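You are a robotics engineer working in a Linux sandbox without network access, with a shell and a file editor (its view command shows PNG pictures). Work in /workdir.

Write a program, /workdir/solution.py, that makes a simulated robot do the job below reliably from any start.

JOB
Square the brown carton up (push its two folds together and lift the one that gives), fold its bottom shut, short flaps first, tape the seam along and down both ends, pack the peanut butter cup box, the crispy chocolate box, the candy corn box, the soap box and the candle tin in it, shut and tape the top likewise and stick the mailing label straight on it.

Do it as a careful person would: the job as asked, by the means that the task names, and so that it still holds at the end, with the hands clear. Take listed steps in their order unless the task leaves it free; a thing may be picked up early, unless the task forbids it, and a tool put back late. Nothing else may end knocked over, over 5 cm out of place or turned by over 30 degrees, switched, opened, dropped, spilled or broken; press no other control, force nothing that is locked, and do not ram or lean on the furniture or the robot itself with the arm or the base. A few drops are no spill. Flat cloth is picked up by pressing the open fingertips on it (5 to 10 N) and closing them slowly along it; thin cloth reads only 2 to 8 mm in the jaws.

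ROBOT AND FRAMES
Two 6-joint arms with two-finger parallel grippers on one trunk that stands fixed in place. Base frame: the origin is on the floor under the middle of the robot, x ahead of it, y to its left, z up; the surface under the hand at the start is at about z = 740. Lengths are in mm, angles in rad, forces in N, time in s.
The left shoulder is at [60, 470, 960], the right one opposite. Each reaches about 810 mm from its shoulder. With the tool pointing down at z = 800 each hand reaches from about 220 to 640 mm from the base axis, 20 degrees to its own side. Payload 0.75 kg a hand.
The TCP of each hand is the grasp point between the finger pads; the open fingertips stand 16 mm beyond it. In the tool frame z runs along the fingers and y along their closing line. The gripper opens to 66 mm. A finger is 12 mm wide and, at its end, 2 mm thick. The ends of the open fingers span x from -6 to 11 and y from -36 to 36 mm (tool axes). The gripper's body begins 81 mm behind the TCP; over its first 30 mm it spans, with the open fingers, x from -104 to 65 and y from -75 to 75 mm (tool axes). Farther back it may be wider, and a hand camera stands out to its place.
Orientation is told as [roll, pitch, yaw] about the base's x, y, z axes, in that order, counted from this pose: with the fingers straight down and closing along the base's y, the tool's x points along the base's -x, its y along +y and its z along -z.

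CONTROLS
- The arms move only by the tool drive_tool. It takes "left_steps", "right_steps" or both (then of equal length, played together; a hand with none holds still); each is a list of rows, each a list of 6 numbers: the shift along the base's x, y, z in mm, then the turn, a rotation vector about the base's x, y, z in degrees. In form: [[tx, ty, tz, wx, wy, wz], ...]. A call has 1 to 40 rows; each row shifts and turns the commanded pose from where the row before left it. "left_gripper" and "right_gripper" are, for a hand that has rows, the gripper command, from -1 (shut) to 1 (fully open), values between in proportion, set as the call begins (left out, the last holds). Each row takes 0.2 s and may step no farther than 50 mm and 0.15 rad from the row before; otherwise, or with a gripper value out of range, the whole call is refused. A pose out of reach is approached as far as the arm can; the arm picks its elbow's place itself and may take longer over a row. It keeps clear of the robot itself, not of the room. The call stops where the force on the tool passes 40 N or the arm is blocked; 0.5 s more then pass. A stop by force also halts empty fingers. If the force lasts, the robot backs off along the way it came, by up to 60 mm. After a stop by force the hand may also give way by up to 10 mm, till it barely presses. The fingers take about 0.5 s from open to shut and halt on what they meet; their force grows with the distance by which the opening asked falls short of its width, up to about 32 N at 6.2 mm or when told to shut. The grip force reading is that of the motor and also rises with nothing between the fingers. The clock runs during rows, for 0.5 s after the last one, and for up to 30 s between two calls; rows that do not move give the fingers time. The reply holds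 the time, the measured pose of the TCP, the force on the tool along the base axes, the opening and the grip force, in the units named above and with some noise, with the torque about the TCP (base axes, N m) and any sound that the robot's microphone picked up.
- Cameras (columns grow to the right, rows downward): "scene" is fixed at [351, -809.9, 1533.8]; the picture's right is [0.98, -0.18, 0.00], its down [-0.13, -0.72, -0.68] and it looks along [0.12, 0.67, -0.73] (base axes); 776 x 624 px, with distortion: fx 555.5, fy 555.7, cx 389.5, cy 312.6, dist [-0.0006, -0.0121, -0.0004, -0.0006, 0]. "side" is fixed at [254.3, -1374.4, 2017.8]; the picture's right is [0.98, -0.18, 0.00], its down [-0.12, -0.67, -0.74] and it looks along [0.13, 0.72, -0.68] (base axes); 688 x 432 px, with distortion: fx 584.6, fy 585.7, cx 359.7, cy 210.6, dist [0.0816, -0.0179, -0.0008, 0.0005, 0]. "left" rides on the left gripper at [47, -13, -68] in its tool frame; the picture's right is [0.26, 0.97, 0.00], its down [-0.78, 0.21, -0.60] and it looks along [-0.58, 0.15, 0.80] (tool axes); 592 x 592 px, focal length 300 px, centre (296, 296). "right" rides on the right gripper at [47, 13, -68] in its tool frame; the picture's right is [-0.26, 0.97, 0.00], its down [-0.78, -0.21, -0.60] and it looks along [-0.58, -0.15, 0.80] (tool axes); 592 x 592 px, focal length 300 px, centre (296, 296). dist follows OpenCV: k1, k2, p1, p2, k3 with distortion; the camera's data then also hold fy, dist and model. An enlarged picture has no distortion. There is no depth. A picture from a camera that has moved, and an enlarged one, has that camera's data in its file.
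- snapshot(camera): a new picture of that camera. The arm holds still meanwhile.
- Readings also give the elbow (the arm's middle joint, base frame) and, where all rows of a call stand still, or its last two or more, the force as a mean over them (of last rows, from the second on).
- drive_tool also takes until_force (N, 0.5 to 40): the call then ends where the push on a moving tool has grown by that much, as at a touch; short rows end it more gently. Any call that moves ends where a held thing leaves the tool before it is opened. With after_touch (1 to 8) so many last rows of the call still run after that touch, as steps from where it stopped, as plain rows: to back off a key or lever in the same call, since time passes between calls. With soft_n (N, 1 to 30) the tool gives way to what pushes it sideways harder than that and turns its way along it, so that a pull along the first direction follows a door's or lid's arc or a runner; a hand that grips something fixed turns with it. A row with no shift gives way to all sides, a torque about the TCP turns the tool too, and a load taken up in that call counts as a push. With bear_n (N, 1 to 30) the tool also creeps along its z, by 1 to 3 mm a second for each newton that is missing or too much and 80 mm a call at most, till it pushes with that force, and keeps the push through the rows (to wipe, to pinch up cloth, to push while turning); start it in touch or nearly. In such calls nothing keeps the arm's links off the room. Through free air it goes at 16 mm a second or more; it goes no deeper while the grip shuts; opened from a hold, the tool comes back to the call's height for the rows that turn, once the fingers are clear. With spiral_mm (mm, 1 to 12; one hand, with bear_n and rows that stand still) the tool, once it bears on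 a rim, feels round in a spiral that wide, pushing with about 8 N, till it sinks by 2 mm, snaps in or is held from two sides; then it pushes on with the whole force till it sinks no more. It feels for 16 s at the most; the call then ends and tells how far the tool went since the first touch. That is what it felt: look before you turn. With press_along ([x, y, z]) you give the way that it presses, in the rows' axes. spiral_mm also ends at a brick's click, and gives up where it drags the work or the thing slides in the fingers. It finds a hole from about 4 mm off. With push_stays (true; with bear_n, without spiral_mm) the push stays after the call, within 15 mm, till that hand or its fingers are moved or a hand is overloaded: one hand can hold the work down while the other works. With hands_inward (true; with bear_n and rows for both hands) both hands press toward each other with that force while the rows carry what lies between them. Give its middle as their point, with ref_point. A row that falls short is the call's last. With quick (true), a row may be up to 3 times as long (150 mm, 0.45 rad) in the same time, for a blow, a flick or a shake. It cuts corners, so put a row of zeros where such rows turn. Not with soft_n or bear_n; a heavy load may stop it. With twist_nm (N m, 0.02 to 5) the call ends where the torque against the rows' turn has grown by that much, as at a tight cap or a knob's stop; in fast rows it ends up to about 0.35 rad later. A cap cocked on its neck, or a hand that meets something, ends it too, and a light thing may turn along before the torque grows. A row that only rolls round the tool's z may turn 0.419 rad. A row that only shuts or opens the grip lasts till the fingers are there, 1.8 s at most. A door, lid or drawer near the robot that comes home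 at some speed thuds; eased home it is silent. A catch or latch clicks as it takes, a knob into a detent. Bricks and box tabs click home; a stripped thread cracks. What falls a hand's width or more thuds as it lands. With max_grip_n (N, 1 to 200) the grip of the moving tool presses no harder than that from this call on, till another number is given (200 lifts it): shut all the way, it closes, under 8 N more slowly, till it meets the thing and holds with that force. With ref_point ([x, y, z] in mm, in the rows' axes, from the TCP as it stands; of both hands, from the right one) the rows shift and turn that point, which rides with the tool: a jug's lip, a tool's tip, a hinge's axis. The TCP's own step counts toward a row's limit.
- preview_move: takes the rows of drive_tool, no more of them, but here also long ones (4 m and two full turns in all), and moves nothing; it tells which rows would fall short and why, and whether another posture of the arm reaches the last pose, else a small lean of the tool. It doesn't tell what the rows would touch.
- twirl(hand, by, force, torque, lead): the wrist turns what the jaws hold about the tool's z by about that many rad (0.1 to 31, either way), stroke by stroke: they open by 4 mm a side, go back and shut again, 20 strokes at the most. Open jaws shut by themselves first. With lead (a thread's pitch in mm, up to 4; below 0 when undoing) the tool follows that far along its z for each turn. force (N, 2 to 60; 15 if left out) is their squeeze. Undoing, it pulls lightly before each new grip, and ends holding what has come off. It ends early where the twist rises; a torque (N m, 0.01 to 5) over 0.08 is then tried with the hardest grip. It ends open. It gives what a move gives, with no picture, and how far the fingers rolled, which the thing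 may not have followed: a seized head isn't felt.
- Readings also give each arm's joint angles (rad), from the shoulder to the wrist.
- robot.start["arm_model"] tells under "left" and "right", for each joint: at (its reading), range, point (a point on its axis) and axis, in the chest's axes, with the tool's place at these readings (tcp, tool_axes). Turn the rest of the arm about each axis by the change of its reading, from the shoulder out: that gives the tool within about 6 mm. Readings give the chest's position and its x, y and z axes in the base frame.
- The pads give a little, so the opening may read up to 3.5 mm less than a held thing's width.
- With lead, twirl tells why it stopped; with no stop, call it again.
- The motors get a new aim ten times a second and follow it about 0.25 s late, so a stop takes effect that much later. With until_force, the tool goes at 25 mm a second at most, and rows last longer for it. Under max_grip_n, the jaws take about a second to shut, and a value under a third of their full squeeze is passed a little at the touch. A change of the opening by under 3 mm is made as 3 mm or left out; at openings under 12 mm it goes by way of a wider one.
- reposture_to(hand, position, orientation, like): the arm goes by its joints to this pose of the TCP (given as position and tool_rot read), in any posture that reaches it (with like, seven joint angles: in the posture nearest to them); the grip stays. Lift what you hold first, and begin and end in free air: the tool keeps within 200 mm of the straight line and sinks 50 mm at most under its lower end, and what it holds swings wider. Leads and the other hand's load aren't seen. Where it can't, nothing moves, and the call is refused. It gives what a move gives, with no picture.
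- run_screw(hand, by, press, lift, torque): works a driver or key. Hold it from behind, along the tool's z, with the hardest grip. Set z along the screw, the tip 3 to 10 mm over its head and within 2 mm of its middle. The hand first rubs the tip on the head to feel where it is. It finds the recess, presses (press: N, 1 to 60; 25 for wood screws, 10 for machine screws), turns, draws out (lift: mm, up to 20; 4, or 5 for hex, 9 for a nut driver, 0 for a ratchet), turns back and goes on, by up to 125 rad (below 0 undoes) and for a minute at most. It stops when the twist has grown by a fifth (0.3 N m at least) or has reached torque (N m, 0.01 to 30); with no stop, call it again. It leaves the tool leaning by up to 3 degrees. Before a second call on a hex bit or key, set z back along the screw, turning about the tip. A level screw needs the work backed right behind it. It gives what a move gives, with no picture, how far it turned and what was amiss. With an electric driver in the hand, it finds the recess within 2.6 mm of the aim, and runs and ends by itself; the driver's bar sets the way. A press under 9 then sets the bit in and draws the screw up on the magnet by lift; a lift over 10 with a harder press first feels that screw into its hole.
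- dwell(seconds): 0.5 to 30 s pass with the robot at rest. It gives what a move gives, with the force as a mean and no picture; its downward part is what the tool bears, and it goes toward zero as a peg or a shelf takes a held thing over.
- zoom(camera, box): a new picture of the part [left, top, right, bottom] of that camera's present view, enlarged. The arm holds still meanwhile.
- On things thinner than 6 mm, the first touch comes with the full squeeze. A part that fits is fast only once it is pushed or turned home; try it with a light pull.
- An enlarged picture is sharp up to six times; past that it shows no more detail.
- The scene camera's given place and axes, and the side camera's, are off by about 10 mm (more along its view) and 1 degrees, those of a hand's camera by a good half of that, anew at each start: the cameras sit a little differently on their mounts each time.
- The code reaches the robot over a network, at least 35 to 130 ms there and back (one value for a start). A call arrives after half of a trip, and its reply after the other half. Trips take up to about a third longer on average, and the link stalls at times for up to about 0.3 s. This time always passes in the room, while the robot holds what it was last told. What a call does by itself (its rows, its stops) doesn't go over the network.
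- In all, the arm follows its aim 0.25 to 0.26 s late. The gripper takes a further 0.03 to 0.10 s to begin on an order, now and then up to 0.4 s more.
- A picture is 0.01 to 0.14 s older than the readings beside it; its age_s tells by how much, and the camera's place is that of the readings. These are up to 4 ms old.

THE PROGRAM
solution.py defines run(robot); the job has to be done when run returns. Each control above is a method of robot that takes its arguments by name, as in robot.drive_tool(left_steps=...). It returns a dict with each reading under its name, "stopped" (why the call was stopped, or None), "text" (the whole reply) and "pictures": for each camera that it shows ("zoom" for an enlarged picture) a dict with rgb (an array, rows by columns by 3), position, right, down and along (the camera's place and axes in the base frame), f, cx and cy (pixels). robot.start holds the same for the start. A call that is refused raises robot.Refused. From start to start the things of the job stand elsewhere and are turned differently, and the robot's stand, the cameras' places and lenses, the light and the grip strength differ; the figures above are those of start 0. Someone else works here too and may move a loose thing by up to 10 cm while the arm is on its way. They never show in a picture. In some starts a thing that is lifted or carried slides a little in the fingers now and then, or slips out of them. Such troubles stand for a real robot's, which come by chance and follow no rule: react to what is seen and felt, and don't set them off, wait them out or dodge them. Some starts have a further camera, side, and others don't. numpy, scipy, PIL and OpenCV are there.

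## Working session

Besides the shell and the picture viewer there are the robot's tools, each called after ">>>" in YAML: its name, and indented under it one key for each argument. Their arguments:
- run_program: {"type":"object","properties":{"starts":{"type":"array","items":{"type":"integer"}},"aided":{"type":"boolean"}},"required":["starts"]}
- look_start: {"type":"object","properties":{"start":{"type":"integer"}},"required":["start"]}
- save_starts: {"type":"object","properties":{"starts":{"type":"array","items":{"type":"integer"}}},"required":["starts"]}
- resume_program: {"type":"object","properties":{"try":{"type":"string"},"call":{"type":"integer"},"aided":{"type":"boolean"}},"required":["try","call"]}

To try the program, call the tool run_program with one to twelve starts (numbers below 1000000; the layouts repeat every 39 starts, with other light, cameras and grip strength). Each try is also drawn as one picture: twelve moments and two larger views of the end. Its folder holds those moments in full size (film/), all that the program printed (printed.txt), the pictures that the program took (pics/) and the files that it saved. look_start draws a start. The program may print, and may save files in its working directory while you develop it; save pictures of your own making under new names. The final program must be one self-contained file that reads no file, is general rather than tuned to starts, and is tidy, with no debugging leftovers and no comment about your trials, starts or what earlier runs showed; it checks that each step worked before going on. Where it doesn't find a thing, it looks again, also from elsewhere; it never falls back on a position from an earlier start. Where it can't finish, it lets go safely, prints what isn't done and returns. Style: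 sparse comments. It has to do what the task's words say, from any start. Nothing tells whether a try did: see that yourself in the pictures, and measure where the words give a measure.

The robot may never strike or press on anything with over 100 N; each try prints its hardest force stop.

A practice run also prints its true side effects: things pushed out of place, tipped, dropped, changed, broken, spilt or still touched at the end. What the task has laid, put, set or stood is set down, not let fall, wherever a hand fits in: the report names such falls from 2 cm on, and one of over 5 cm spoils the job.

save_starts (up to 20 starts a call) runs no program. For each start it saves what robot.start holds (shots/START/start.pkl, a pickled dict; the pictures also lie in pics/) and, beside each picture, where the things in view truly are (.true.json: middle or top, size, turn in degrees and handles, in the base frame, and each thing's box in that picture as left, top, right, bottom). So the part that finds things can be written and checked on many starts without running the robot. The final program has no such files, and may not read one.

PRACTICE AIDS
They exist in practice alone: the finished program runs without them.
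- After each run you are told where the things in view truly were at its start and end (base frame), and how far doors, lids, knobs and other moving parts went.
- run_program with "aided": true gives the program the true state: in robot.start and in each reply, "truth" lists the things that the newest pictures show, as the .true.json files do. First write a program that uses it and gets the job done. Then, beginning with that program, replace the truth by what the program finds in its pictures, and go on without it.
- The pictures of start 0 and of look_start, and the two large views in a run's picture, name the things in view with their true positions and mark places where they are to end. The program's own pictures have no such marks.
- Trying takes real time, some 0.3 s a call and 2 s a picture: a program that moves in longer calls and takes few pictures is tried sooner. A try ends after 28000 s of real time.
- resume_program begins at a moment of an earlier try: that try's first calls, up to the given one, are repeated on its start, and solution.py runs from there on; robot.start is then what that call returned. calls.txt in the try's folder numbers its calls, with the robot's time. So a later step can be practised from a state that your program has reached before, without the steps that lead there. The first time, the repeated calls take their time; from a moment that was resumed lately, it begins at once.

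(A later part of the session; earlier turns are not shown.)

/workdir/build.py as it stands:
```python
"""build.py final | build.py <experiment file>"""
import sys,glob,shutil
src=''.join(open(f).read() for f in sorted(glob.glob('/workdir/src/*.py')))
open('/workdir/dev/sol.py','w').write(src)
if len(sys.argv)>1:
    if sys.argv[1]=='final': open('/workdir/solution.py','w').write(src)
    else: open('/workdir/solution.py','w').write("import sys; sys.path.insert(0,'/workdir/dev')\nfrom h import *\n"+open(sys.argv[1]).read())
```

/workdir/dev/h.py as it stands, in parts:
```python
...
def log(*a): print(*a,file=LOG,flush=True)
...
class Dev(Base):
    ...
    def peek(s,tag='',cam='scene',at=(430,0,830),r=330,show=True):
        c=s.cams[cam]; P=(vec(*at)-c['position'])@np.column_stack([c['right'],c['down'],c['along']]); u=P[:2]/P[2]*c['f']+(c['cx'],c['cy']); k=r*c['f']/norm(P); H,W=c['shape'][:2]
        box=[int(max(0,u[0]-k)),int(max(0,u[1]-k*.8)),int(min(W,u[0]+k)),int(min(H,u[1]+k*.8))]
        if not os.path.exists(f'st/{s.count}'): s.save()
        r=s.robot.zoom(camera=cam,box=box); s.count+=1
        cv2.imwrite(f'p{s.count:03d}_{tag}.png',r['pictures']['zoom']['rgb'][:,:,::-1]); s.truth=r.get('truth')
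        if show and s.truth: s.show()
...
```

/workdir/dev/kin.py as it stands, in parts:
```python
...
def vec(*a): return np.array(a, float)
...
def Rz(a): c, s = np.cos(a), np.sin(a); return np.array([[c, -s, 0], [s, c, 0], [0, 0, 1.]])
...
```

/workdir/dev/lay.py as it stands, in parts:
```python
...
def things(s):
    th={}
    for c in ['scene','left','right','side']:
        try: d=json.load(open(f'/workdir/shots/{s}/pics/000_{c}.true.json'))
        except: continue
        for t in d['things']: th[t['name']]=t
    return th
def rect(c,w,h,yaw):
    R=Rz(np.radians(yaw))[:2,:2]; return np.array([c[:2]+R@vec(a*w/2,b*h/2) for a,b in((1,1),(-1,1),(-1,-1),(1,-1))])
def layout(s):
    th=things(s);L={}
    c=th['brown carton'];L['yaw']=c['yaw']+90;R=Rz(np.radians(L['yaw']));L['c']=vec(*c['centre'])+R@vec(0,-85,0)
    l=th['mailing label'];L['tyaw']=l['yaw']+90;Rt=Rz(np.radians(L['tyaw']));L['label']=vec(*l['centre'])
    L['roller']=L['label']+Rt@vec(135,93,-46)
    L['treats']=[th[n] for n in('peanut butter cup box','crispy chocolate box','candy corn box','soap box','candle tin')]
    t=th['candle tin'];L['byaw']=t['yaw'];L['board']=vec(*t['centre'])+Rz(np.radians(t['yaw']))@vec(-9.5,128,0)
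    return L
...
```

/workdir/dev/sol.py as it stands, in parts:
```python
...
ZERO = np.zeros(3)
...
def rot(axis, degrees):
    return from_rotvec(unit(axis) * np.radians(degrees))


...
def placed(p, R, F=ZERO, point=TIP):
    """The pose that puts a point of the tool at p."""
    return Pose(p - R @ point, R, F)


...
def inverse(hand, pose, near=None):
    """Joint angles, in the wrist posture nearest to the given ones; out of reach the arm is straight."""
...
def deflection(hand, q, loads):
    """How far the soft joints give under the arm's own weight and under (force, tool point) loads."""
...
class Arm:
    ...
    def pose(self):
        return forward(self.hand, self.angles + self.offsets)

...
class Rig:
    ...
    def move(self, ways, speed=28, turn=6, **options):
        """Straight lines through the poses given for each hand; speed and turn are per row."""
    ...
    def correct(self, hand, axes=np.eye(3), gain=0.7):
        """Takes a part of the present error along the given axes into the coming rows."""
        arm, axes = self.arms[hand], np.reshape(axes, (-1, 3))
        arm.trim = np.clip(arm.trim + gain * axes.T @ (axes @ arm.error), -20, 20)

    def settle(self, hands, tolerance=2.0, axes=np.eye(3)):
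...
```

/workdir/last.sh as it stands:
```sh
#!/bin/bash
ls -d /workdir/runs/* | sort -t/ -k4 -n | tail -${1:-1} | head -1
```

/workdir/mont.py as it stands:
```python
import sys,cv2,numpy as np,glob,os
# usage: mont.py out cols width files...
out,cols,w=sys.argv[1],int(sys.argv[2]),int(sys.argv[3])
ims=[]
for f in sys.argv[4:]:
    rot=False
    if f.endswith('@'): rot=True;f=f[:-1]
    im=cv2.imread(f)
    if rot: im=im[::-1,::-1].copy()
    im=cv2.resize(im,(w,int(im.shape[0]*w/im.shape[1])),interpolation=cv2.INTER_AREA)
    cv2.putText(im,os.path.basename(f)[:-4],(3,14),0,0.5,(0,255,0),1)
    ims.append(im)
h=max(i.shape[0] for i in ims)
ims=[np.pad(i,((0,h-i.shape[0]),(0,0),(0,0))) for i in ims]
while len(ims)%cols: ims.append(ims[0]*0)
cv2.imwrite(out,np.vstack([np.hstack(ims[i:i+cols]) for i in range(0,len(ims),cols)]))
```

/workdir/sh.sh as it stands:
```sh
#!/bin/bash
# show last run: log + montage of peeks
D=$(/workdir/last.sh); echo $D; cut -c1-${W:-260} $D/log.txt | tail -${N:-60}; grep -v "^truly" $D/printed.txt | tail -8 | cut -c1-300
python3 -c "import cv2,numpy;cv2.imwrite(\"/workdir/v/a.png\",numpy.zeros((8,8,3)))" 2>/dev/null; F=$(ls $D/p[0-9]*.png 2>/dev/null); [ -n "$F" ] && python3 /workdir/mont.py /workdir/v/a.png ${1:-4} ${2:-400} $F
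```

View /workdir/v/a.png

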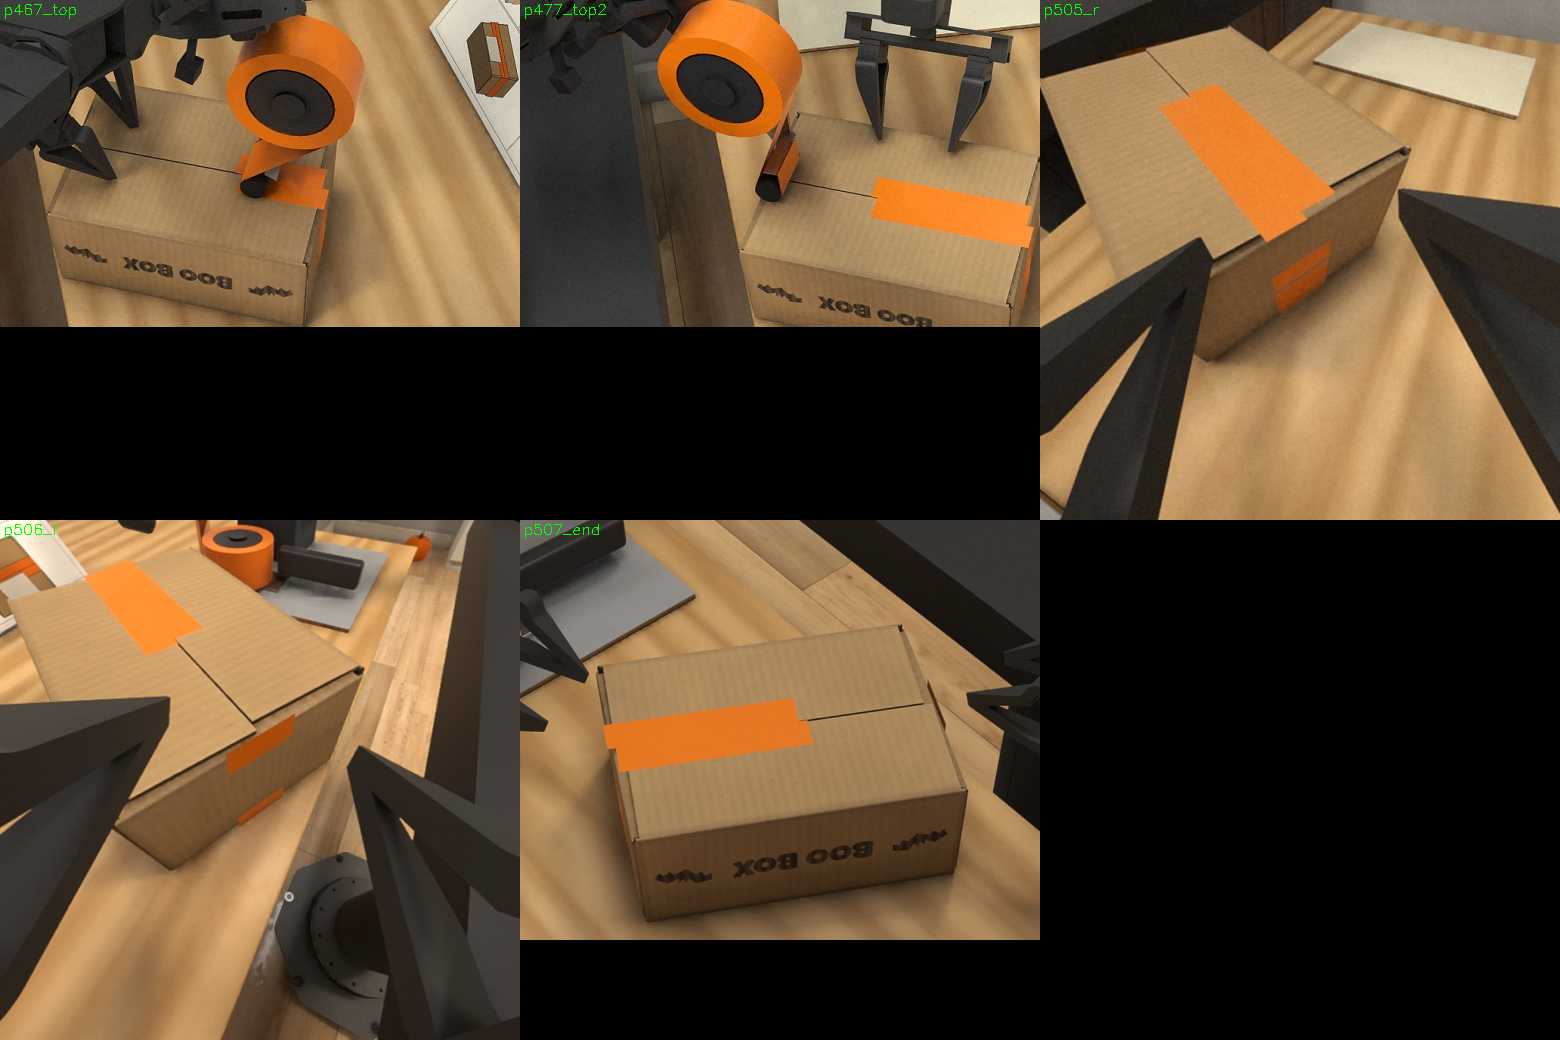

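```bash
cd /workdir && cat dev/lay.py dev/off.py; cd dev; python3 - <<'E'
import lay
T=lay.things(16)
for k,v in T.items(): print(k,{a:b for a,b in v.items() if a not in('name',)})
E
```

```text
import sys; sys.path.insert(0,'/workdir/dev')
import json,numpy as np,cv2
from kin import *
def things(s):
    th={}
    for c in ['scene','left','right','side']:
        try: d=json.load(open(f'/workdir/shots/{s}/pics/000_{c}.true.json'))
        except: continue
        for t in d['things']: th[t['name']]=t
    return th
def rect(c,w,h,yaw):
    R=Rz(np.radians(yaw))[:2,:2]; return np.array([c[:2]+R@vec(a*w/2,b*h/2) for a,b in((1,1),(-1,1),(-1,-1),(1,-1))])
def layout(s):
    th=things(s);L={}
    c=th['brown carton'];L['yaw']=c['yaw']+90;R=Rz(np.radians(L['yaw']));L['c']=vec(*c['centre'])+R@vec(0,-85,0)
    l=th['mailing label'];L['tyaw']=l['yaw']+90;Rt=Rz(np.radians(L['tyaw']));L['label']=vec(*l['centre'])
    L['roller']=L['label']+Rt@vec(135,93,-46)
    L['treats']=[th[n] for n in('peanut butter cup box','crispy chocolate box','candy corn box','soap box','candle tin')]
    t=th['candle tin'];L['byaw']=t['yaw'];L['board']=vec(*t['centre'])+Rz(np.radians(t['yaw']))@vec(-9.5,128,0)
    return L
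if __name__=='__main__':
    ims=[]
    for s in range(39):
        L=layout(s);im=np.full((150,270,3),255,np.uint8);P=lambda p:np.array([(680-np.asarray(p)[...,1])/5,(860-np.asarray(p)[...,0])/5]).T.astype(np.int32)
        Rt=Rz(np.radians(L['tyaw']))
        cv2.fillPoly(im,[P(rect(L['label']+Rt@vec(-5,74,0),330,280,L['tyaw']))],(200,200,200))
        cv2.fillPoly(im,[P(rect(L['board'],200,320,L['byaw']))],(200,230,230))
        cv2.polylines(im,[P(rect(L['c'],274,410,L['yaw']))],1,(0,80,160))
        cv2.polylines(im,[P(rect(L['c'],101,410,L['yaw']))],1,(0,80,160))
        roll=L['roller']+Rt@vec(-109,58,0)
        cv2.circle(im,tuple(P(roll)),11,(0,128,255),-1);cv2.line(im,tuple(P(L['roller']+Rt@vec(-167,33,0))),tuple(P(L['roller']+Rt@vec(-294,33,0))),0,4)
        cv2.fillPoly(im,[P(rect(L['label']+Rt@vec(26,0,0),118,120,L['tyaw']))],(90,90,90))
        for t in L['treats']: cv2.fillPoly(im,[P(rect(vec(*t['centre']),*t['size'][:2],t['yaw']))],(0,160,0))
        for y in(470,-470): cv2.circle(im,tuple(P(vec(60,y))),118,(255,150,150),1)
        cv2.putText(im,str(s),(2,12),0,0.45,(0,0,255));ims.append(im)
        R=Rz(np.radians(L['yaw']));fr=L['c']+R@vec(0,-205,0);fl=L['c']+R@vec(0,205,0)
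        dt=min(-cv2.pointPolygonTest(rect(vec(*t['centre']),*t['size'][:2],t['yaw']).astype(np.float32),tuple(fl[:2]),True) for t in L['treats'])
        db=-cv2.pointPolygonTest(rect(L['board'],200,320,L['byaw']).astype(np.float32),tuple(fl[:2]),True)
        dk=-cv2.pointPolygonTest(rect(L['label']+Rt@vec(-5,74,0),330,280,L['tyaw']).astype(np.float32),tuple(fr[:2]),True)
        print(s,'roll %.0f tb %.0f treat %.0f brd %.0f;'%(np.linalg.norm((fr-roll)[:2])-54,dk,dt,db),end=' ')
    ims+=[ims[0]*0]*3
    cv2.imwrite('/workdir/v/a.png',np.vstack([np.hstack(ims[i:i+7]) for i in range(0,42,7)]))
import sys,os; sys.path.insert(0,'/workdir/dev'); os.makedirs('/tmp/o',exist_ok=True); os.chdir('/tmp/o')
from bot import *
import glob,json
def loadcal(D):
    views=pickle.load(open(D+'/calviews.pkl','rb'));cal=solve_calibration(views)
    for v in views: v.C,v.R=hand_camera(v.hand,v.q,cal[v.hand])
    return views,cal
def ortho(v,z,x0,x1,y0,y1,k=1.0,grid=50):
    xs=np.arange(x0,x1,1/k);ys=np.arange(y1,y0,-1/k);Xg,Yg=np.meshgrid(xs,ys)
    uv=v.project(np.dstack([Xg,Yg,np.full_like(Xg,z)])).astype(np.float32)
    im=cv2.remap(v.rgb[:,:,::-1].copy(),uv[...,0],uv[...,1],cv2.INTER_CUBIC)
    if grid:
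      for x in range(int(np.ceil(x0/grid))*grid,int(x1),grid):
        for y in range(int(np.ceil(y0/grid))*grid,int(y1),grid): cv2.circle(im,(int((x-x0)*k),int((y1-y)*k)),1,(0,255,0),-1)
        cv2.putText(im,str(x),(int((x-x0)*k)-10,10),0,0.35,(0,255,0),1)
      for y in range(int(np.ceil(y0/grid))*grid,int(y1),grid): cv2.putText(im,str(y),(0,int((y1-y)*k)+4),0,0.35,(0,255,0),1)
    return im
brown carton {'centre': [439.0, 75.0, 742.0], 'size': [240.0, 101.0, 4.0], 'yaw': -90.0, 'tilt': 0, 'foot_top_z': [740.0, 743.0]}
peanut butter cup box {'centre': [611.0, 437.0, 760.0], 'size': [110.0, 52.0, 28.0], 'yaw': -6.0, 'tilt': 0, 'foot_top_z': [746.0, 774.0], 'box': [355, 103, 388, 121]}
brown carton inside {'top': [394.0, 75.0, 828.0], 'size': [228.0, 158.0], 'yaw': -90.0}
crispy chocolate box {'centre': [601.0, 345.0, 759.0], 'size': [105.0, 50.0, 26.0], 'yaw': -4.0, 'tilt': 0, 'foot_top_z': [746.0, 772.0], 'box': [366, 119, 393, 138]}
candy corn box {'centre': [477.0, 452.0, 761.0], 'size': [85.0, 50.0, 30.0], 'yaw': -9.0, 'tilt': 0, 'foot_top_z': [746.0, 776.0], 'box': [332, 107, 346, 123]}
soap box {'centre': [472.0, 359.0, 761.0], 'size': [75.0, 50.0, 30.0], 'yaw': -6.0, 'tilt': 0, 'foot_top_z': [746.0, 776.0], 'box': [336, 124, 350, 141]}
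candle tin {'centre': [384.0, 408.0, 764.0], 'size': [54.0, 54.0, 36.0], 'yaw': -96.0, 'tilt': 0, 'foot_top_z': [746.0, 782.0]}
mailing label {'centre': [464.0, -469.0, 821.0], 'size': [76.0, 114.0, 0.0], 'yaw': -90.0, 'tilt': 0, 'foot_top_z': [820.0, 822.0], 'box': [397, 344, 467, 401]}
brown carton back bottom flap {'centre': [345.0, -95.0, 752.0], 'handles': [[310.0, -134.0, 752.0]], 'moves': 'turns', 'axis': [0.0, -1.0, 0.0], 'pivot': [388.0, -95.0, 752.0], 'now': 0.0, 'shut_open': [90.0, 0.0], 'box': [308, 213, 359, 292]}
brown carton front bottom flap {'centre': [345.0, 75.0, 742.0], 'handles': [[310.0, 114.0, 742.0]], 'moves': 'turns', 'axis': [0.0, 1.0, 0.0], 'pivot': [388.0, 75.0, 742.0], 'now': 0.0, 'shut_open': [90.0, 0.0], 'box': [299, 179, 337, 239]}
brown carton left bottom flap {'centre': [349.0, 110.0, 749.0], 'handles': [[314.0, 83.0, 750.0]], 'moves': 'turns', 'axis': [0.0, -1.0, 0.03], 'pivot': [392.0, 110.0, 749.0], 'now': 0.0, 'shut_open': [90.0, 0.0], 'box': [300, 173, 338, 218]}
brown carton back wall {'centre': [439.0, -95.0, 752.0], 'moves': 'turns', 'axis': [-1.0, 0.0, 0.0], 'pivot': [439.0, -215.0, 750.0], 'now': 178.0, 'shut_open': [90.0, 0.0], 'box': [337, 204, 398, 284]}
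brown carton right bottom flap {'centre': [349.0, -130.0, 745.0], 'handles': [[314.0, -103.0, 744.0]], 'moves': 'turns', 'axis': [0.0, 1.0, -0.03], 'pivot': [392.0, -130.0, 745.0], 'now': -0.0, 'shut_open': [90.0, 0.0], 'box': [328, 283, 359, 292]}
brown carton left wall {'centre': [439.0, 110.0, 749.0], 'moves': 'turns', 'axis': [-1.0, 0.0, 0.0], 'pivot': [439.0, 25.0, 750.0], 'now': 2.0, 'shut_open': [90.0, 0.0], 'box': [326, 167, 369, 211]}
brown carton right wall {'centre': [439.0, -130.0, 745.0], 'moves': 'turns', 'axis': [-1.0, 0.0, 0.0], 'pivot': [439.0, -45.0, 743.0], 'now': 2.0, 'shut_open': [90.0, 0.0], 'box': [362, 275, 397, 284]}
brown carton back top flap {'centre': [533.0, -95.0, 752.0], 'handles': [[568.0, -95.0, 752.0]], 'moves': 'turns', 'axis': [0.0, 1.0, 0.0], 'pivot': [490.0, -95.0, 752.0], 'now': 0.0, 'shut_open': [90.0, 0.0], 'box': [372, 199, 429, 273]}
```

```bash
cd /workdir/dev; python3 lay.py >/dev/null; python3 - <<'E'
import lay,numpy as np
from kin import *
for s in range(39):
    L=lay.layout(s); Rt=Rz(np.radians(L['tyaw'])); e=L['label']+Rt@vec(-199,469,0); d=Rt[:,1]; ex=e[0]-e[1]*d[0]/d[1]
    tb=lay.rect(L['label']+Rt@vec(-5,74,0),330,280,L['tyaw']); bd=lay.rect(L['board'],200,320,L['byaw'])
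    far=max(np.linalg.norm(vec(*t['centre'])[:2]-(60,470)) for t in L['treats'])
    print(s,'edge %.0f yaw %.0f'%(ex,L['tyaw']),'flat',L['c'][:2].round(),'%.0f'%L['yaw'],'tb inner',tb[1].round(),tb[0].round(),'roller',L['roller'][:2].round(),'brd',bd[2].round(),bd[3].round(),'far %.0f'%far)
E
```

```text
0 edge 322 yaw -6 flat [445. -61.] -16 tb inner [ 318. -313.] [ 646. -348.] roller [ 609. -466.] brd [377. 450.] [342. 253.] far 581
1 edge 249 yaw -1 flat [417.  20.] 16 tb inner [ 275. -210.] [ 605. -216.] roller [ 578. -336.] brd [672. 359.] [658. 559.] far 572
2 edge 183 yaw 11 flat [424. -82.] -12 tb inner [ 282. -359.] [ 606. -296.] roller [ 605. -420.] brd [307. 176.] [506. 197.] far 433
3 edge 268 yaw 2 flat [450.  -0.] -7 tb inner [ 305. -211.] [ 634. -200.] roller [ 614. -321.] brd [785. 433.] [688. 608.] far 645
4 edge 215 yaw 0 flat [389.  40.] 0 tb inner [ 244. -205.] [ 574. -205.] roller [ 549. -326.] brd [650. 264.] [657. 464.] far 570
5 edge 235 yaw -3 flat [395.  83.] 15 tb inner [ 255. -162.] [ 585. -180.] roller [ 554. -299.] brd [288. 595.] [250. 398.] far 469
6 edge 368 yaw -8 flat [479. -48.] -3 tb inner [ 364. -234.] [ 691. -280.] roller [ 650. -397.] brd [503. 570.] [386. 409.] far 625
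7 edge 218 yaw 4 flat [422. -36.] 9 tb inner [ 267. -291.] [ 597. -268.] roller [ 580. -391.] brd [502. 559.] [306. 521.] far 470
8 edge 254 yaw -5 flat [346.  17.] -11 tb inner [ 267. -184.] [ 596. -213.] roller [ 561. -331.] brd [469. 622.] [346. 464.] far 580
9 edge 151 yaw 17 flat [411.  14.] -20 tb inner [ 277. -312.] [ 592. -216.] roller [ 604. -339.] brd [705. 344.] [640. 533.] far 580
10 edge 261 yaw 2 flat [394. -32.] -5 tb inner [ 300. -279.] [ 629. -268.] roller [ 609. -389.] brd [312. 303.] [487. 206.] far 504
11 edge 276 yaw -3 flat [488.  -8.] 2 tb inner [ 290. -274.] [ 620. -292.] roller [ 589. -411.] brd [403. 542.] [319. 361.] far 559
12 edge 283 yaw -12 flat [389.  34.] 8 tb inner [ 277. -168.] [ 600. -237.] roller [ 550. -350.] brd [454. 619.] [342. 453.] far 576
13 edge 207 yaw 8 flat [456. -56.] -10 tb inner [ 278. -298.] [ 605. -252.] roller [ 597. -375.] brd [431. 447.] [473. 252.] far 661
14 edge 304 yaw -5 flat [400. -34.] 9 tb inner [ 311. -255.] [ 640. -284.] roller [ 605. -402.] brd [604. 272.] [639. 469.] far 539
15 edge 215 yaw 8 flat [423.  21.] 14 tb inner [ 276. -227.] [ 603. -181.] roller [ 595. -304.] brd [608. 629.] [408. 618.] far 517
16 edge 265 yaw 0 flat [439. -10.] 0 tb inner [ 294. -255.] [ 624. -255.] roller [ 599. -376.] brd [364. 520.] [343. 321.] far 555
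17 edge 215 yaw 0 flat [389. -10.] 0 tb inner [ 244. -255.] [ 574. -255.] roller [ 549. -376.] brd [479. 560.] [379. 387.] far 619
18 edge 226 yaw 5 flat [419. -10.] 8 tb inner [ 278. -261.] [ 607. -232.] roller [ 592. -355.] brd [775. 224.] [786. 424.] far 702
19 edge 184 yaw 9 flat [329.  27.] -7 tb inner [ 253. -247.] [ 579. -196.] roller [ 573. -319.] brd [739. 308.] [715. 507.] far 637
20 edge 301 yaw -5 flat [469. -71.] -3 tb inner [ 301. -324.] [ 630. -353.] roller [ 595. -471.] brd [521. 521.] [321. 525.] far 450
21 edge 267 yaw -8 flat [387.  63.] 24 tb inner [ 268. -197.] [ 595. -243.] roller [ 554. -360.] brd [721. 398.] [669. 591.] far 603
22 edge 226 yaw 1 flat [394.  32.] -30 tb inner [ 259. -217.] [ 589. -211.] roller [ 566. -333.] brd [248. 542.] [307. 351.] far 476
23 edge 250 yaw 2 flat [462. -39.] -2 tb inner [ 288. -253.] [ 617. -242.] roller [ 597. -363.] brd [602. 580.] [402. 587.] far 498
24 edge 265 yaw 0 flat [439. -10.] 0 tb inner [ 294. -255.] [ 624. -255.] roller [ 599. -376.] brd [565. 576.] [375. 514.] far 554
25 edge 270 yaw -3 flat [412. -45.] 14 tb inner [ 285. -251.] [ 615. -269.] roller [ 584. -388.] brd [623. 218.] [738. 382.] far 617
26 edge 233 yaw -4 flat [442.  79.] 5 tb inner [ 252. -133.] [ 582. -156.] roller [ 548. -275.] brd [664. 467.] [582. 650.] far 537
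27 edge 212 yaw 8 flat [430.  14.] -26 tb inner [ 281. -280.] [ 608. -234.] roller [ 600. -357.] brd [735. 333.] [707. 531.] far 629
28 edge 225 yaw 2 flat [372. 131.] -7 tb inner [ 258. -108.] [587. -97.] roller [ 567. -218.] brd [576. 377.] [631. 569.] far 515
29 edge 265 yaw 0 flat [439. -10.] 0 tb inner [ 294. -255.] [ 624. -255.] roller [ 599. -376.] brd [346. 401.] [401. 209.] far 589
30 edge 265 yaw 0 flat [439. -10.] 0 tb inner [ 294. -255.] [ 624. -255.] roller [ 599. -376.] brd [649. 379.] [571. 563.] far 517
31 edge 243 yaw 2 flat [432.  28.] -6 tb inner [ 281. -238.] [ 610. -227.] roller [ 590. -348.] brd [711. 279.] [732. 478.] far 636
32 edge 242 yaw -2 flat [435. -57.] -11 tb inner [ 262. -271.] [ 591. -283.] roller [ 562. -403.] brd [492. 206.] [641. 340.] far 520
33 edge 287 yaw -11 flat [400. -12.] -22 tb inner [ 274. -219.] [ 598. -282.] roller [ 550. -396.] brd [291. 498.] [346. 306.] far 519
34 edge 183 yaw 10 flat [399.  73.] 24 tb inner [ 243. -178.] [ 568. -120.] roller [ 565. -244.] brd [385. 597.] [350. 400.] far 567
35 edge 315 yaw 0 flat [489.  90.] 0 tb inner [ 344. -155.] [ 674. -155.] roller [ 649. -276.] brd [435. 331.] [631. 369.] far 495
36 edge 215 yaw 0 flat [389. 140.] 0 tb inner [ 244. -105.] [ 574. -105.] roller [ 549. -226.] brd [620. 418.] [668. 612.] far 558
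37 edge 215 yaw 0 flat [389.  40.] 0 tb inner [ 244. -205.] [ 574. -205.] roller [ 549. -326.] brd [359. 558.] [341. 359.] far 547
38 edge 221 yaw 6 flat [413. -48.] 15 tb inner [ 280. -278.] [ 608. -243.] roller [ 596. -366.] brd [414. 499.] [359. 307.] far 592
```

View /workdir/v/a.png

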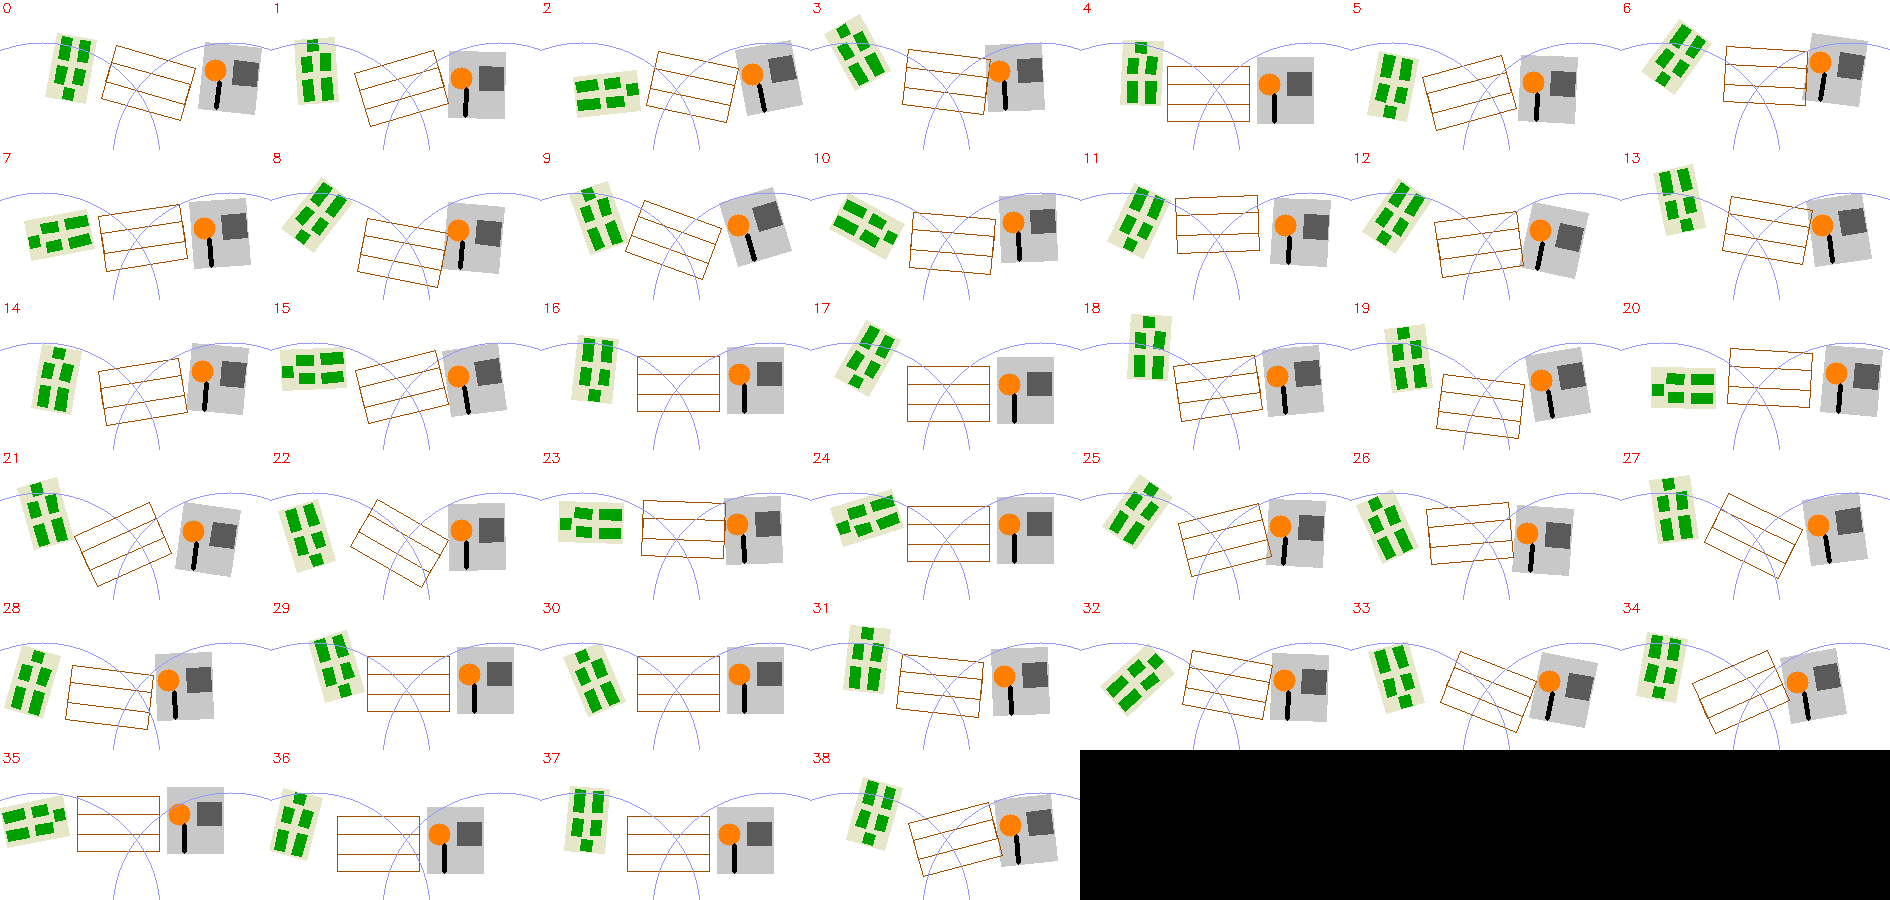

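```bash
cd /workdir && cat > exp/e1.py <<'E'
def run(robot):
    b=Dev(robot,'062_start16',472); b.watch=['black tape gun','C']
    L,R=b.arms['left'],b.arms['right']
    c=vec(398,-17,0); F=rot(Z,60.8); n,t=F@X,F@Y; top=845; K=np.array([t,n,Z])
    roller=R.point; Gt=rot(Y,8.3)@Rotation.from_matrix([[0.652,0,0.758],[0,-1,0],[0.758,0,-0.652]]).as_matrix()
    def G(u,z,lean,F=ZERO,skew=0,side=0):
        A=rot(t,-skew)@rot(-n,lean)@np.column_stack([-Z,-t,-n])
        return placed(c+u*t+z*Z+side*n,A@Gt.T,F,roller)
    def say(tag=''):
        A=R.pose.R@Gt; q=R.angles; d=q-inverse('right',R.sent,q)-deflection('right',q+R.offsets,R.loads)
        log(f'[{b.count}] {tag} tnz',K@(R.tip-c),'axis',K@A[:,2]*57.3,'lean %.1f'%np.degrees(np.arctan2(-A[:,0]@t,-A[2,0])),'dq',d*1000,b.heard); b.heard=''
    z=top+12.5
    def roll(*way,tag='',axes=n,speed=5):
        b.move(dict(right=list(way)),speed=speed,turn=1.6); say(tag); b.correct('right',axes,.5)
    for u in (20,35,50,65,80,95,116): roll(G(u,z,np.interp(u,[-55,116],[15,42]),-6.5*Z))
    roll(G(116,z+8,42),G(146,z+8,44),G(146,top-8,44),tag='round',axes=[n,t,Z]); b.settle(['right'],3); say('round')
    R.trim=R.trim-t*(t@R.trim); roll(G(138,top-8,44),G(136,top-8,44,-2.5*t),tag='pressB',axes=[n,Z])
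    [roll(G(136,top-d,44,-2.5*t),axes=[n,Z]) for d in (16,24,32,40,48)]
    roll(G(136,top-48,33,-2.5*t),tag='cut'); roll(G(160,top-48,30),tag='off'); roll(G(160,top+50,15,skew=10),speed=12)
    b.peek('end',at=c+800*Z,r=200)
E
python3 build.py exp/e1.py && python3 dev/mock2.py
```

```text
mock ok 30
```

>>> resume_program:
  try: "062_start16"
  call: 472
  aided: true

```text
start 16: the program ran to its end; ended at 919 s after 18 calls; force stops 0; side effects: parcel gun is still touched; parcel back top is still touched; picture: runs/063_start16/film.png
truly, at the start (base frame, mm): brown carton middle [439.0, 75.0, 742.0], turned -90.0 degrees; peanut butter cup box middle [611.0, 437.0, 760.0], turned -6.0 degrees; brown carton inside top [394.0, 75.0, 828.0], turned -90.0 degrees; crispy chocolate box middle [601.0, 345.0, 759.0], turned -4.0 degrees; candy corn box middle [477.0, 452.0, 761.0], turned -9.0 degrees; soap box middle [472.0, 359.0, 761.0], turned -6.0 degrees; candle tin middle [384.0, 408.0, 764.0], turned -96.0 degrees; mailing label middle [464.0, -469.0, 821.0], turned -90.0 degrees; brown carton back bottom flap middle [345.0, -95.0, 752.0], turned to 0.0 degrees (shut 90.0, open 0.0); brown carton front bottom flap middle [345.0, 75.0, 742.0], turned to 0.0 degrees (shut 90.0, open 0.0); brown carton left bottom flap middle [349.0, 110.0, 749.0], turned to 0.0 degrees (shut 90.0, open 0.0); brown carton back wall middle [439.0, -95.0, 752.0], turned to 178.0 degrees (shut 90.0, open 0.0); brown carton right bottom flap middle [349.0, -130.0, 745.0], turned to -0.0 degrees (shut 90.0, open 0.0); brown carton left wall middle [439.0, 110.0, 749.0], turned to 2.0 degrees (shut 90.0, open 0.0); brown carton right wall middle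 [439.0, -130.0, 745.0], turned to 2.0 degrees (shut 90.0, open 0.0); brown carton back top flap middle [533.0, -95.0, 752.0], turned to 0.0 degrees (shut 90.0, open 0.0)
truly, at the end (base frame, mm): brown carton middle [357.0, -93.0, 792.0], turned 150.0 degrees; mailing label middle [464.0, -469.0, 821.0], turned -90.0 degrees; brown carton back top flap middle [416.0, 23.0, 843.0], turned to 90.2 degrees (shut 90.0, open 0.0); brown carton back wall middle [438.0, 61.0, 792.0], turned to 92.3 degrees (shut 90.0, open 0.0); black tape gun middle [257.0, 34.0, 1037.0], turned 4.0 degrees; brown carton right top flap middle [330.0, 24.0, 839.0], turned to 89.9 degrees (shut 90.0, open 0.0); brown carton left top flap middle [465.0, -57.0, 839.0], turned to 90.2 degrees (shut 90.0, open 0.0); brown carton front top flap middle [379.0, -56.0, 843.0], turned to 90.0 degrees (shut 90.0, open 0.0); brown carton back bottom flap middle [416.0, 23.0, 742.0], turned to 90.0 degrees (shut 90.0, open 0.0); brown carton right wall middle [292.0, 44.0, 792.0], turned to 87.7 degrees (shut 90.0, open 0.0); brown carton left wall middle [503.0, -77.0, 792.0], turned to 87.7 degrees (shut 90.0, open 0.0); treat board middle [512.0, 403.0, 743.0], turned -96.0 degrees; carton leaflet middle [829.0, -10.0, 873.0], turned -90.0 degrees
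truly, parts that move: brown carton back bottom flap turns from 90 (shut) to 0 (open) degrees: 0 at the start, 0 to 90 on the way, 90 at the end; brown carton front bottom flap turns from 90 (shut) to 0 (open) degrees: 0 at the start, 0 to 0 on the way, 0 at the end; brown carton left bottom flap turns from 90 (shut) to 0 (open) degrees: 0 at the start, 0 to 0 on the way, 0 at the end; brown carton back wall turns from 90 (shut) to 0 (open) degrees: 178 at the start, 92.3 to 178 on the way, 92.3 at the end; brown carton right bottom flap turns from 90 (shut) to 0 (open) degrees: -0 at the start, -0 to -0 on the way, -0 at the end; brown carton left wall turns from 90 (shut) to 0 (open) degrees: 2 at the start, 2 to 87.7 on the way, 87.7 at the end; brown carton right wall turns from 90 (shut) to 0 (open) degrees: 2 at the start, 2 to 87.7 on the way, 87.7 at the end; brown carton back top flap turns from 90 (shut) to 0 (open) degrees: 0 at the start, 0 to 90.3 on the way, 90.2 at the end
```

```bash
cd /workdir && W=190 ./sh.sh 3 520
```

```text
/workdir/runs/063_start16
[473]  tnz [ 14.5  -0.7 857. ] axis [  0.1 -57.3   0.4] lean 27.3 dq [ -8.3 -20.1  -5.2  -8.1  -4.3 -55.8] 
  heard 474 rip
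[474]  tnz [ 27.7  -1.7 856.1] axis [  0.2 -57.3   0.5] lean 29.5 dq [-13.1 -23.6   2.7  -8.1  -8.  -61.8] rip
  heard 475 rip
[475]  tnz [ 45.    1.3 857.5] axis [  0.2 -57.3   0. ] lean 31.9 dq [ -7.5 -22.9   0.5 -19.7  -5.6 -55.6] rip
  heard 476 rip
[476]  tnz [ 59.9   0.2 857.2] axis [  0.5 -57.3   0.1] lean 34.2 dq [ -7.6 -21.   -1.9 -18.3   0.3 -61.4] rip
[477]  tnz [ 73.7   0.2 856.4] axis [  0.5 -57.3   0.2] lean 36.5 dq [-10.8 -20.9   0.1 -18.4  -1.4 -67.9] 
  heard 478 rip
[478]  tnz [ 89.1   0.6 856.4] axis [  0.4 -57.3   0.2] lean 38.9 dq [-11.1 -20.6  -0.6 -17.2  -2.8 -77. ] rip
  heard 479 rip
[479]  tnz [112.2   1.5 857. ] axis [  0.5 -57.3  -0.2] lean 41.7 dq [ -9.6 -23.1   0.8 -21.4  -3.2 -73. ] rip
[480] round tnz [144.5   0.5 836.3] axis [ -0.2 -57.3   0.2] lean 44.8 dq [  0.3  -9.6 -17.1   2.9   9.6 -19. ] 
[480] round tnz [144.5   0.5 836.3] axis [ -0.2 -57.3   0.2] lean 44.8 dq [  0.3  -9.6 -17.1   2.9   9.6 -19. ] 
[481] pressB tnz [138.7   1.3 836.3] axis [ -0.5 -57.3   0. ] lean 44.4 dq [ 35.   24.7 -18.3  12.9   1.1  14.4] 
  heard 482 rip
[482]  tnz [138.    2.7 829.7] axis [ -0.7 -57.3  -0.4] lean 44.5 dq [ 34.4 -12.4 -14.4   2.7  -3.   20.7] rip
  heard 483 rip
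[483]  tnz [137.7   2.  822.2] axis [ -0.4 -57.3  -0.6] lean 44.4 dq [ 32.9 -11.4 -19.2   3.   -0.1  22.9] rip
[484]  tnz [137.5  -0.  812.1] axis [ -0.6 -57.3  -0.4] lean 44.2 dq [ 31.7 -14.8 -11.1   3.7  -5.5  24.2] 
  heard 485 rip
[485]  tnz [137.2   0.3 806. ] axis [ -0.7 -57.3  -0.2] lean 44.5 dq [ 31.8 -13.9 -16.2   6.7  -3.9  13.1] rip
[486]  tnz [137.    0.3 797.4] axis [ -0.5 -57.3  -0.4] lean 44.4 dq [ 31.5 -13.4 -16.2   4.2  -2.1  18.5] 
  heard 487 snap
[487] cut tnz [139.3  -5.3 794.4] axis [ -1.2 -57.3   0.7] lean 33.8 dq [ 38.4  20.7 -12.7   0.9  -1.9  47.2] snap
[488] off tnz [159.1  -0.3 795.3] axis [ -0.7 -57.3   0.5] lean 30.6 dq [ -2.9 -12.5   9.4  -5.2   1.   -8.9] 
[489]  tnz [159.3  -3.4 889.6] axis [ -0.3 -56.5  -9.4] lean 15.7 dq [  6.5  18.2  -4.7 -13.7   6.4   8.5] 
      C [357.0, -93.0, 792.0] y150.0 t90, back B=90, back T=90, back wall=92, black tape gun [257.0, 34.0, 1037.0] y4.0 t99, front T=90, left T=90, left wall=88, right T=90, right wall=88
```

View /workdir/v/a.png

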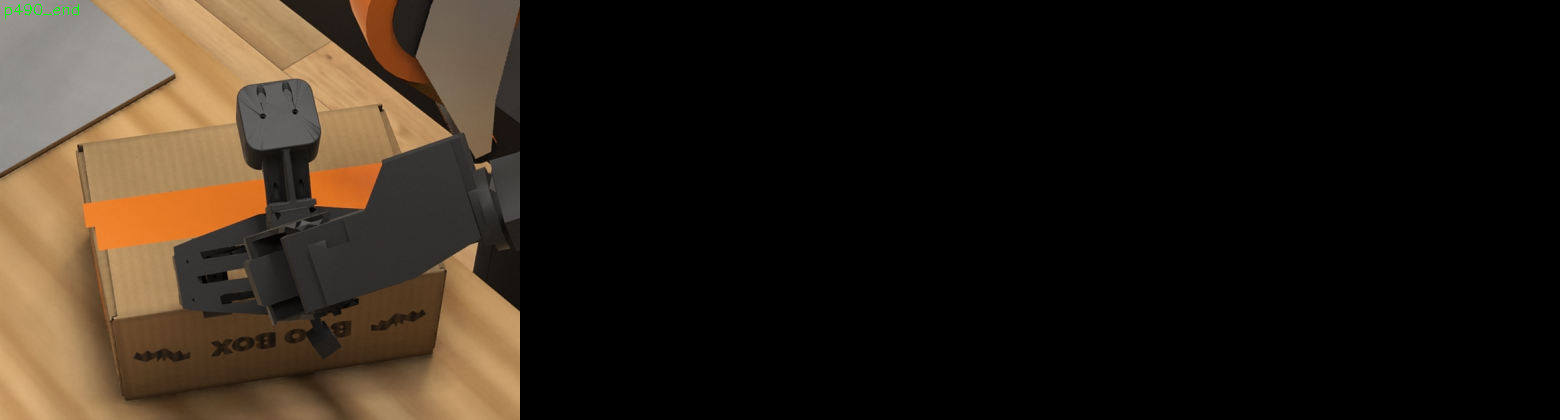

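```bash
cd /workdir; for r in 023 027 028 039 042; do echo "== $r"; tail -n +2 runs/${r}_start16/solution.py | grep -v "^from\|^import"; done
```

```text
== 023
def run(robot):
    b=Bot(robot,'019_start16',40)
    c=vec(458,77,828); F=frame(2); u=F@Y; w=-F@X; R=np.column_stack([u,w,np.cross(u,w)]); log(R)
    R[:,2]=-Z
    at=(133-16,-10)
    P=pinch(c,R,28,at,out=45)
    up={h:(P[h][0]+vec(0,SIDE[h]*20,130),P[h][1]) for h in HANDS}
    b.swing(**up,left_gripper=0,right_gripper=0); b.go(**P); b.settle(*HANDS); b.status('pre'); b.peek('pre',at=(400,70,830),r=250)
    b.go(**pinch(c,R,28,at),speed=10); b.status('in')
    b.send({h:[b.cmd[h]]*2 for h in HANDS},left_gripper=-1,right_gripper=-1); b.status('shut'); b.peek('shut',at=(400,70,830),r=250)
    b.go(**pinch(c+30*Z,R,28,at),speed=10); b.status('lift'); b.peek('lift',at=(400,70,830),r=250)
    b.go(**pinch(c+50*Z,R,28,at),speed=10); b.status('lift'); b.tr()
    b.go(**pinch(c+30*Z,R,28,at),speed=10); b.status('down'); b.tr()
    c1=vec(380,0,877+12); path=[]
    for t in np.linspace(0,1,13)[1:]:
        a=90*t; Rt=rot(Z,-2*t)@rot(u,a)@R; h=137*np.sin(rad(a))+88*np.cos(rad(a))
        p=c+(c1-c)*t; p[2]=740+h+15
        path.append(pinch(p,Rt,28,at))
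    b.follow(**both(path[:6])); b.status('half'); b.peek('half',at=(400,30,880),r=280)
    b.follow(**both(path[6:])); b.status('turned'); b.peek('turned',at=(400,30,880),r=280)
    b.go(**pinch(vec(380,0,876),Rt,28,at),speed=6); b.status('set'); b.peek('set',at=(400,30,880),r=280)
    b.send({h:[b.cmd[h]]*2 for h in HANDS},left_gripper=0,right_gripper=0); b.status('open')
    b.go(**pinch(vec(380,0,876),Rt,5,at,out=40),speed=10); b.status('free'); b.peek('free',at=(400,30,880),r=280)
== 027
def run(robot):
    b=Bot(robot,'024_start16',77)
    c=vec(373,6,876); F=frame(-1); hz=923
    b.settle(*HANDS)
    for top,waits in ((133,(20,30,30)),(150,(10,20)),(165,(10,))):
      for w in waits:
        b.follow(**short_arc(c,F,hz,60,90)); b.settle(*HANDS,axes=X,tol=3); b.follow(**short_arc(c,F,hz,90,top)); b.status(f'{top} {w}')
        robot.dwell(seconds=w); b.n+=1; b.tr()
        b.follow(**short_arc(c,F,hz,top,60)); b.tr()
    b.go(**{h:(b.cmd[h][0]+vec(0,SIDE[h]*120,110),b.cmd[h][1]) for h in HANDS})
    out=[]
    for pose in ((420,200,1020),(480,300,880)):
      b.swing(**{h:(vec(*pose)*(1,SIDE[h],1),rot(X,-20*SIDE[h])@R0) for h in HANDS})
      for j in range(6):
        q0={h:ik(h,*b.raw[h],b.q(h)) for h in HANDS}
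        for d in (50,60,50,40,30,20,10,0,10,20,30,50,0):
            a={}
            for h in HANDS:
                q=q0[h]-np.eye(6)[j]*d/1000; p,R=fk(h,q); p0,Ra=b.raw[h]
                row=np.r_[(p-p0).round(1),np.degrees(logr(R@Ra.T)).round(2)]; b.raw[h]=(p0+row[:3],rotv(np.radians(row[3:]))@Ra); a[h+'_steps']=[row.tolist()]
            b.r=robot.drive_tool(**a); q1={h:b.q(h) for h in HANDS}
            if d in(0,50): b.r=robot.dwell(seconds=1.5)
            out.append([(j,d,q1[h]-q0[h],b.q(h)-q0[h]) for h in HANDS])
    pickle.dump(out,open('dead.pkl','wb'))
== 028
def run(robot):
    b=Bot(robot,'027_start16',118)
    c=vec(381,7,876)
    b.go(**long_pinch(c,-2,1000,out=45),left_gripper=0,right_gripper=0); b.status('pre'); b.settle(*HANDS); b.status('pre')
    b.go(**long_pinch(c,-2,1000),speed=10); b.status('in'); b.grips(-1); b.status('shut')
    c1=vec(410,-20,876)
    b.follow(**both([long_pinch(c,-2,1010)]+[long_pinch(c+(c1-c)*f,-2+62*f,1010) for f in np.linspace(0,1,9)[1:]]+[long_pinch(c1,60,999)]),speed=12,track=BLIND); b.status('yawed')
    b.grips(0)
    b.go(**long_pinch(c1,60,997,out=45)); b.status('out'); b.tr()
    n,t=axes(60); A=long_arc(c1,60,927,0,8)
    b.go(**{h:(A[h][0][0]+SIDE[h]*n*25+Z*55,A[h][0][1]) for h in HANDS},left_gripper=1,right_gripper=1); b.status()
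    b.go(**{h:(A[h][0][0]+SIDE[h]*n*20,A[h][0][1]) for h in HANDS}); b.status(); b.settle(*HANDS); b.status()
    b.follow(**long_arc(c1,60,927,0,45),track=[n,t]); b.status('45'); b.peek('45',at=(400,0,900),r=250)
    b.follow(**long_arc(c1,60,927,45,90),track=[n,t]); b.status('90'); b.peek('90',at=(400,0,900),r=250)
    b.follow(**long_arc(c1,60,927,90,90,sink=6),track=[n,t]); b.status('sink'); b.wait(12); b.tr()
    b.follow(**long_arc(c1,60,927,90,30)); b.status('30'); b.peek('30',at=(400,0,900),r=250)
== 039
def run(robot):
    b=Bot(robot,'036_start16',218)
    c0=vec(401,-7,858); psi0=64
    for h in HANDS: b.mem.pop('point'+h,None)
    b.go(**{h:(b.cmd[h][0]+Z*110,b.cmd[h][1]) for h in HANDS})
    P=clamp3(c0+Z*130,psi0,0,out=70); log(P['left'][1][:,2],P['right'][1][:,2])
    for h in HANDS: b.repose(h,P[h]); b.status('re'); log(b.q(h), b.r['text'][:300])
    n,t=axes(psi0)
    b.go(**clamp3(c0,psi0,0,out=25)); b.settle(*HANDS)
    b.go(**clamp3(c0,psi0,0),speed=5,track=[t,Z])
    b.go(**clamp3(c0,psi0,0,force=6),track=[t,Z]); b.status('force'); b.peek('a',at=c0,r=300)
    c1=vec(400,10,935)
    b.go(**clamp3(c1,82,0,force=6),speed=10,turn=.04,track=BLIND); b.status('lift'); b.peek('b',at=c0,r=300)
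    b.follow(**both([clamp3(c1,82,a,force=6) for a in np.arange(5,91,5)]),track=BLIND); b.status('90'); b.peek('c',at=c0,r=300)
    b.follow(**both([clamp3(c1,82,a,force=6) for a in np.arange(95,181,5)]),track=BLIND); b.status('180'); b.peek('d',at=c0,r=300)
    c2=vec(400,10,812)
    b.go(**clamp3(c2+Z*20,82,180,force=6),speed=12,turn=.04,track=BLIND); b.status('low')
    b.go(**clamp3(c2-Z*4,82,180,force=6),speed=4,track=BLIND); b.status('down'); b.peek('e',at=c0,r=300)
    b.go(**clamp3(c2,82,180),track=BLIND); b.go(**clamp3(c2+Z*5,82,180,out=25),track=BLIND);b.go(**clamp3(c2+Z*150,82,180,out=50)); b.status('free'); b.peek('f',at=c0,r=300)
== 042
def run(robot):
    b=Bot(robot,'039_start16',241)
    c=vec(395,8,0); psi=81
    b.go(**{h:(b.cmd[h][0]+Z*50,b.cmd[h][1]) for h in HANDS})
    P=long_pinch(c,psi,916,out=70)
    for h in HANDS: b.repose(h,P[h])
    b.go(**long_pinch(c,psi,916,out=45),left_gripper=0.3,right_gripper=0.3); b.settle(*HANDS); b.status('pre')
    b.go(**long_pinch(c,psi,916),speed=10); b.status('in'); b.grips(-1); b.status('shut')
    c1=vec(385,25,0)
    b.follow(**both([long_pinch(c,psi,926,splay=9)]+[long_pinch(c+(c1-c)*f,psi*(1-f),926,splay=9) for f in np.linspace(0,1,11)[1:]]+[long_pinch(c1,0,916,splay=9)]),speed=12,track=BLIND); b.status('yawed'); b.wait(4); b.tr()
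    b.grips(.6); b.go(**long_pinch(c1,0,916,splay=6,out=50),track=BLIND)
    b.go(right=(vec(330,-280,1000),R0),left=(vec(420,250,1000),b.cmd['left'][1])); b.peek('out',at=(400,0,880),r=250)
    c=vec(385,25,0); psi=0
    if b.truth:
        f,k=b.thing('brown carton'),b.thing('brown carton back wall'); psi=f['yaw']-90-1.15; c=vec(*f['centre'])+frame(psi+2.3*0)@X*86.5
        if k: c=(vec(*f['centre'])+vec(*k['centre']))/2
    log('carton',c,psi); b.mem['carton']=(c,psi); b.wait(.5)
```

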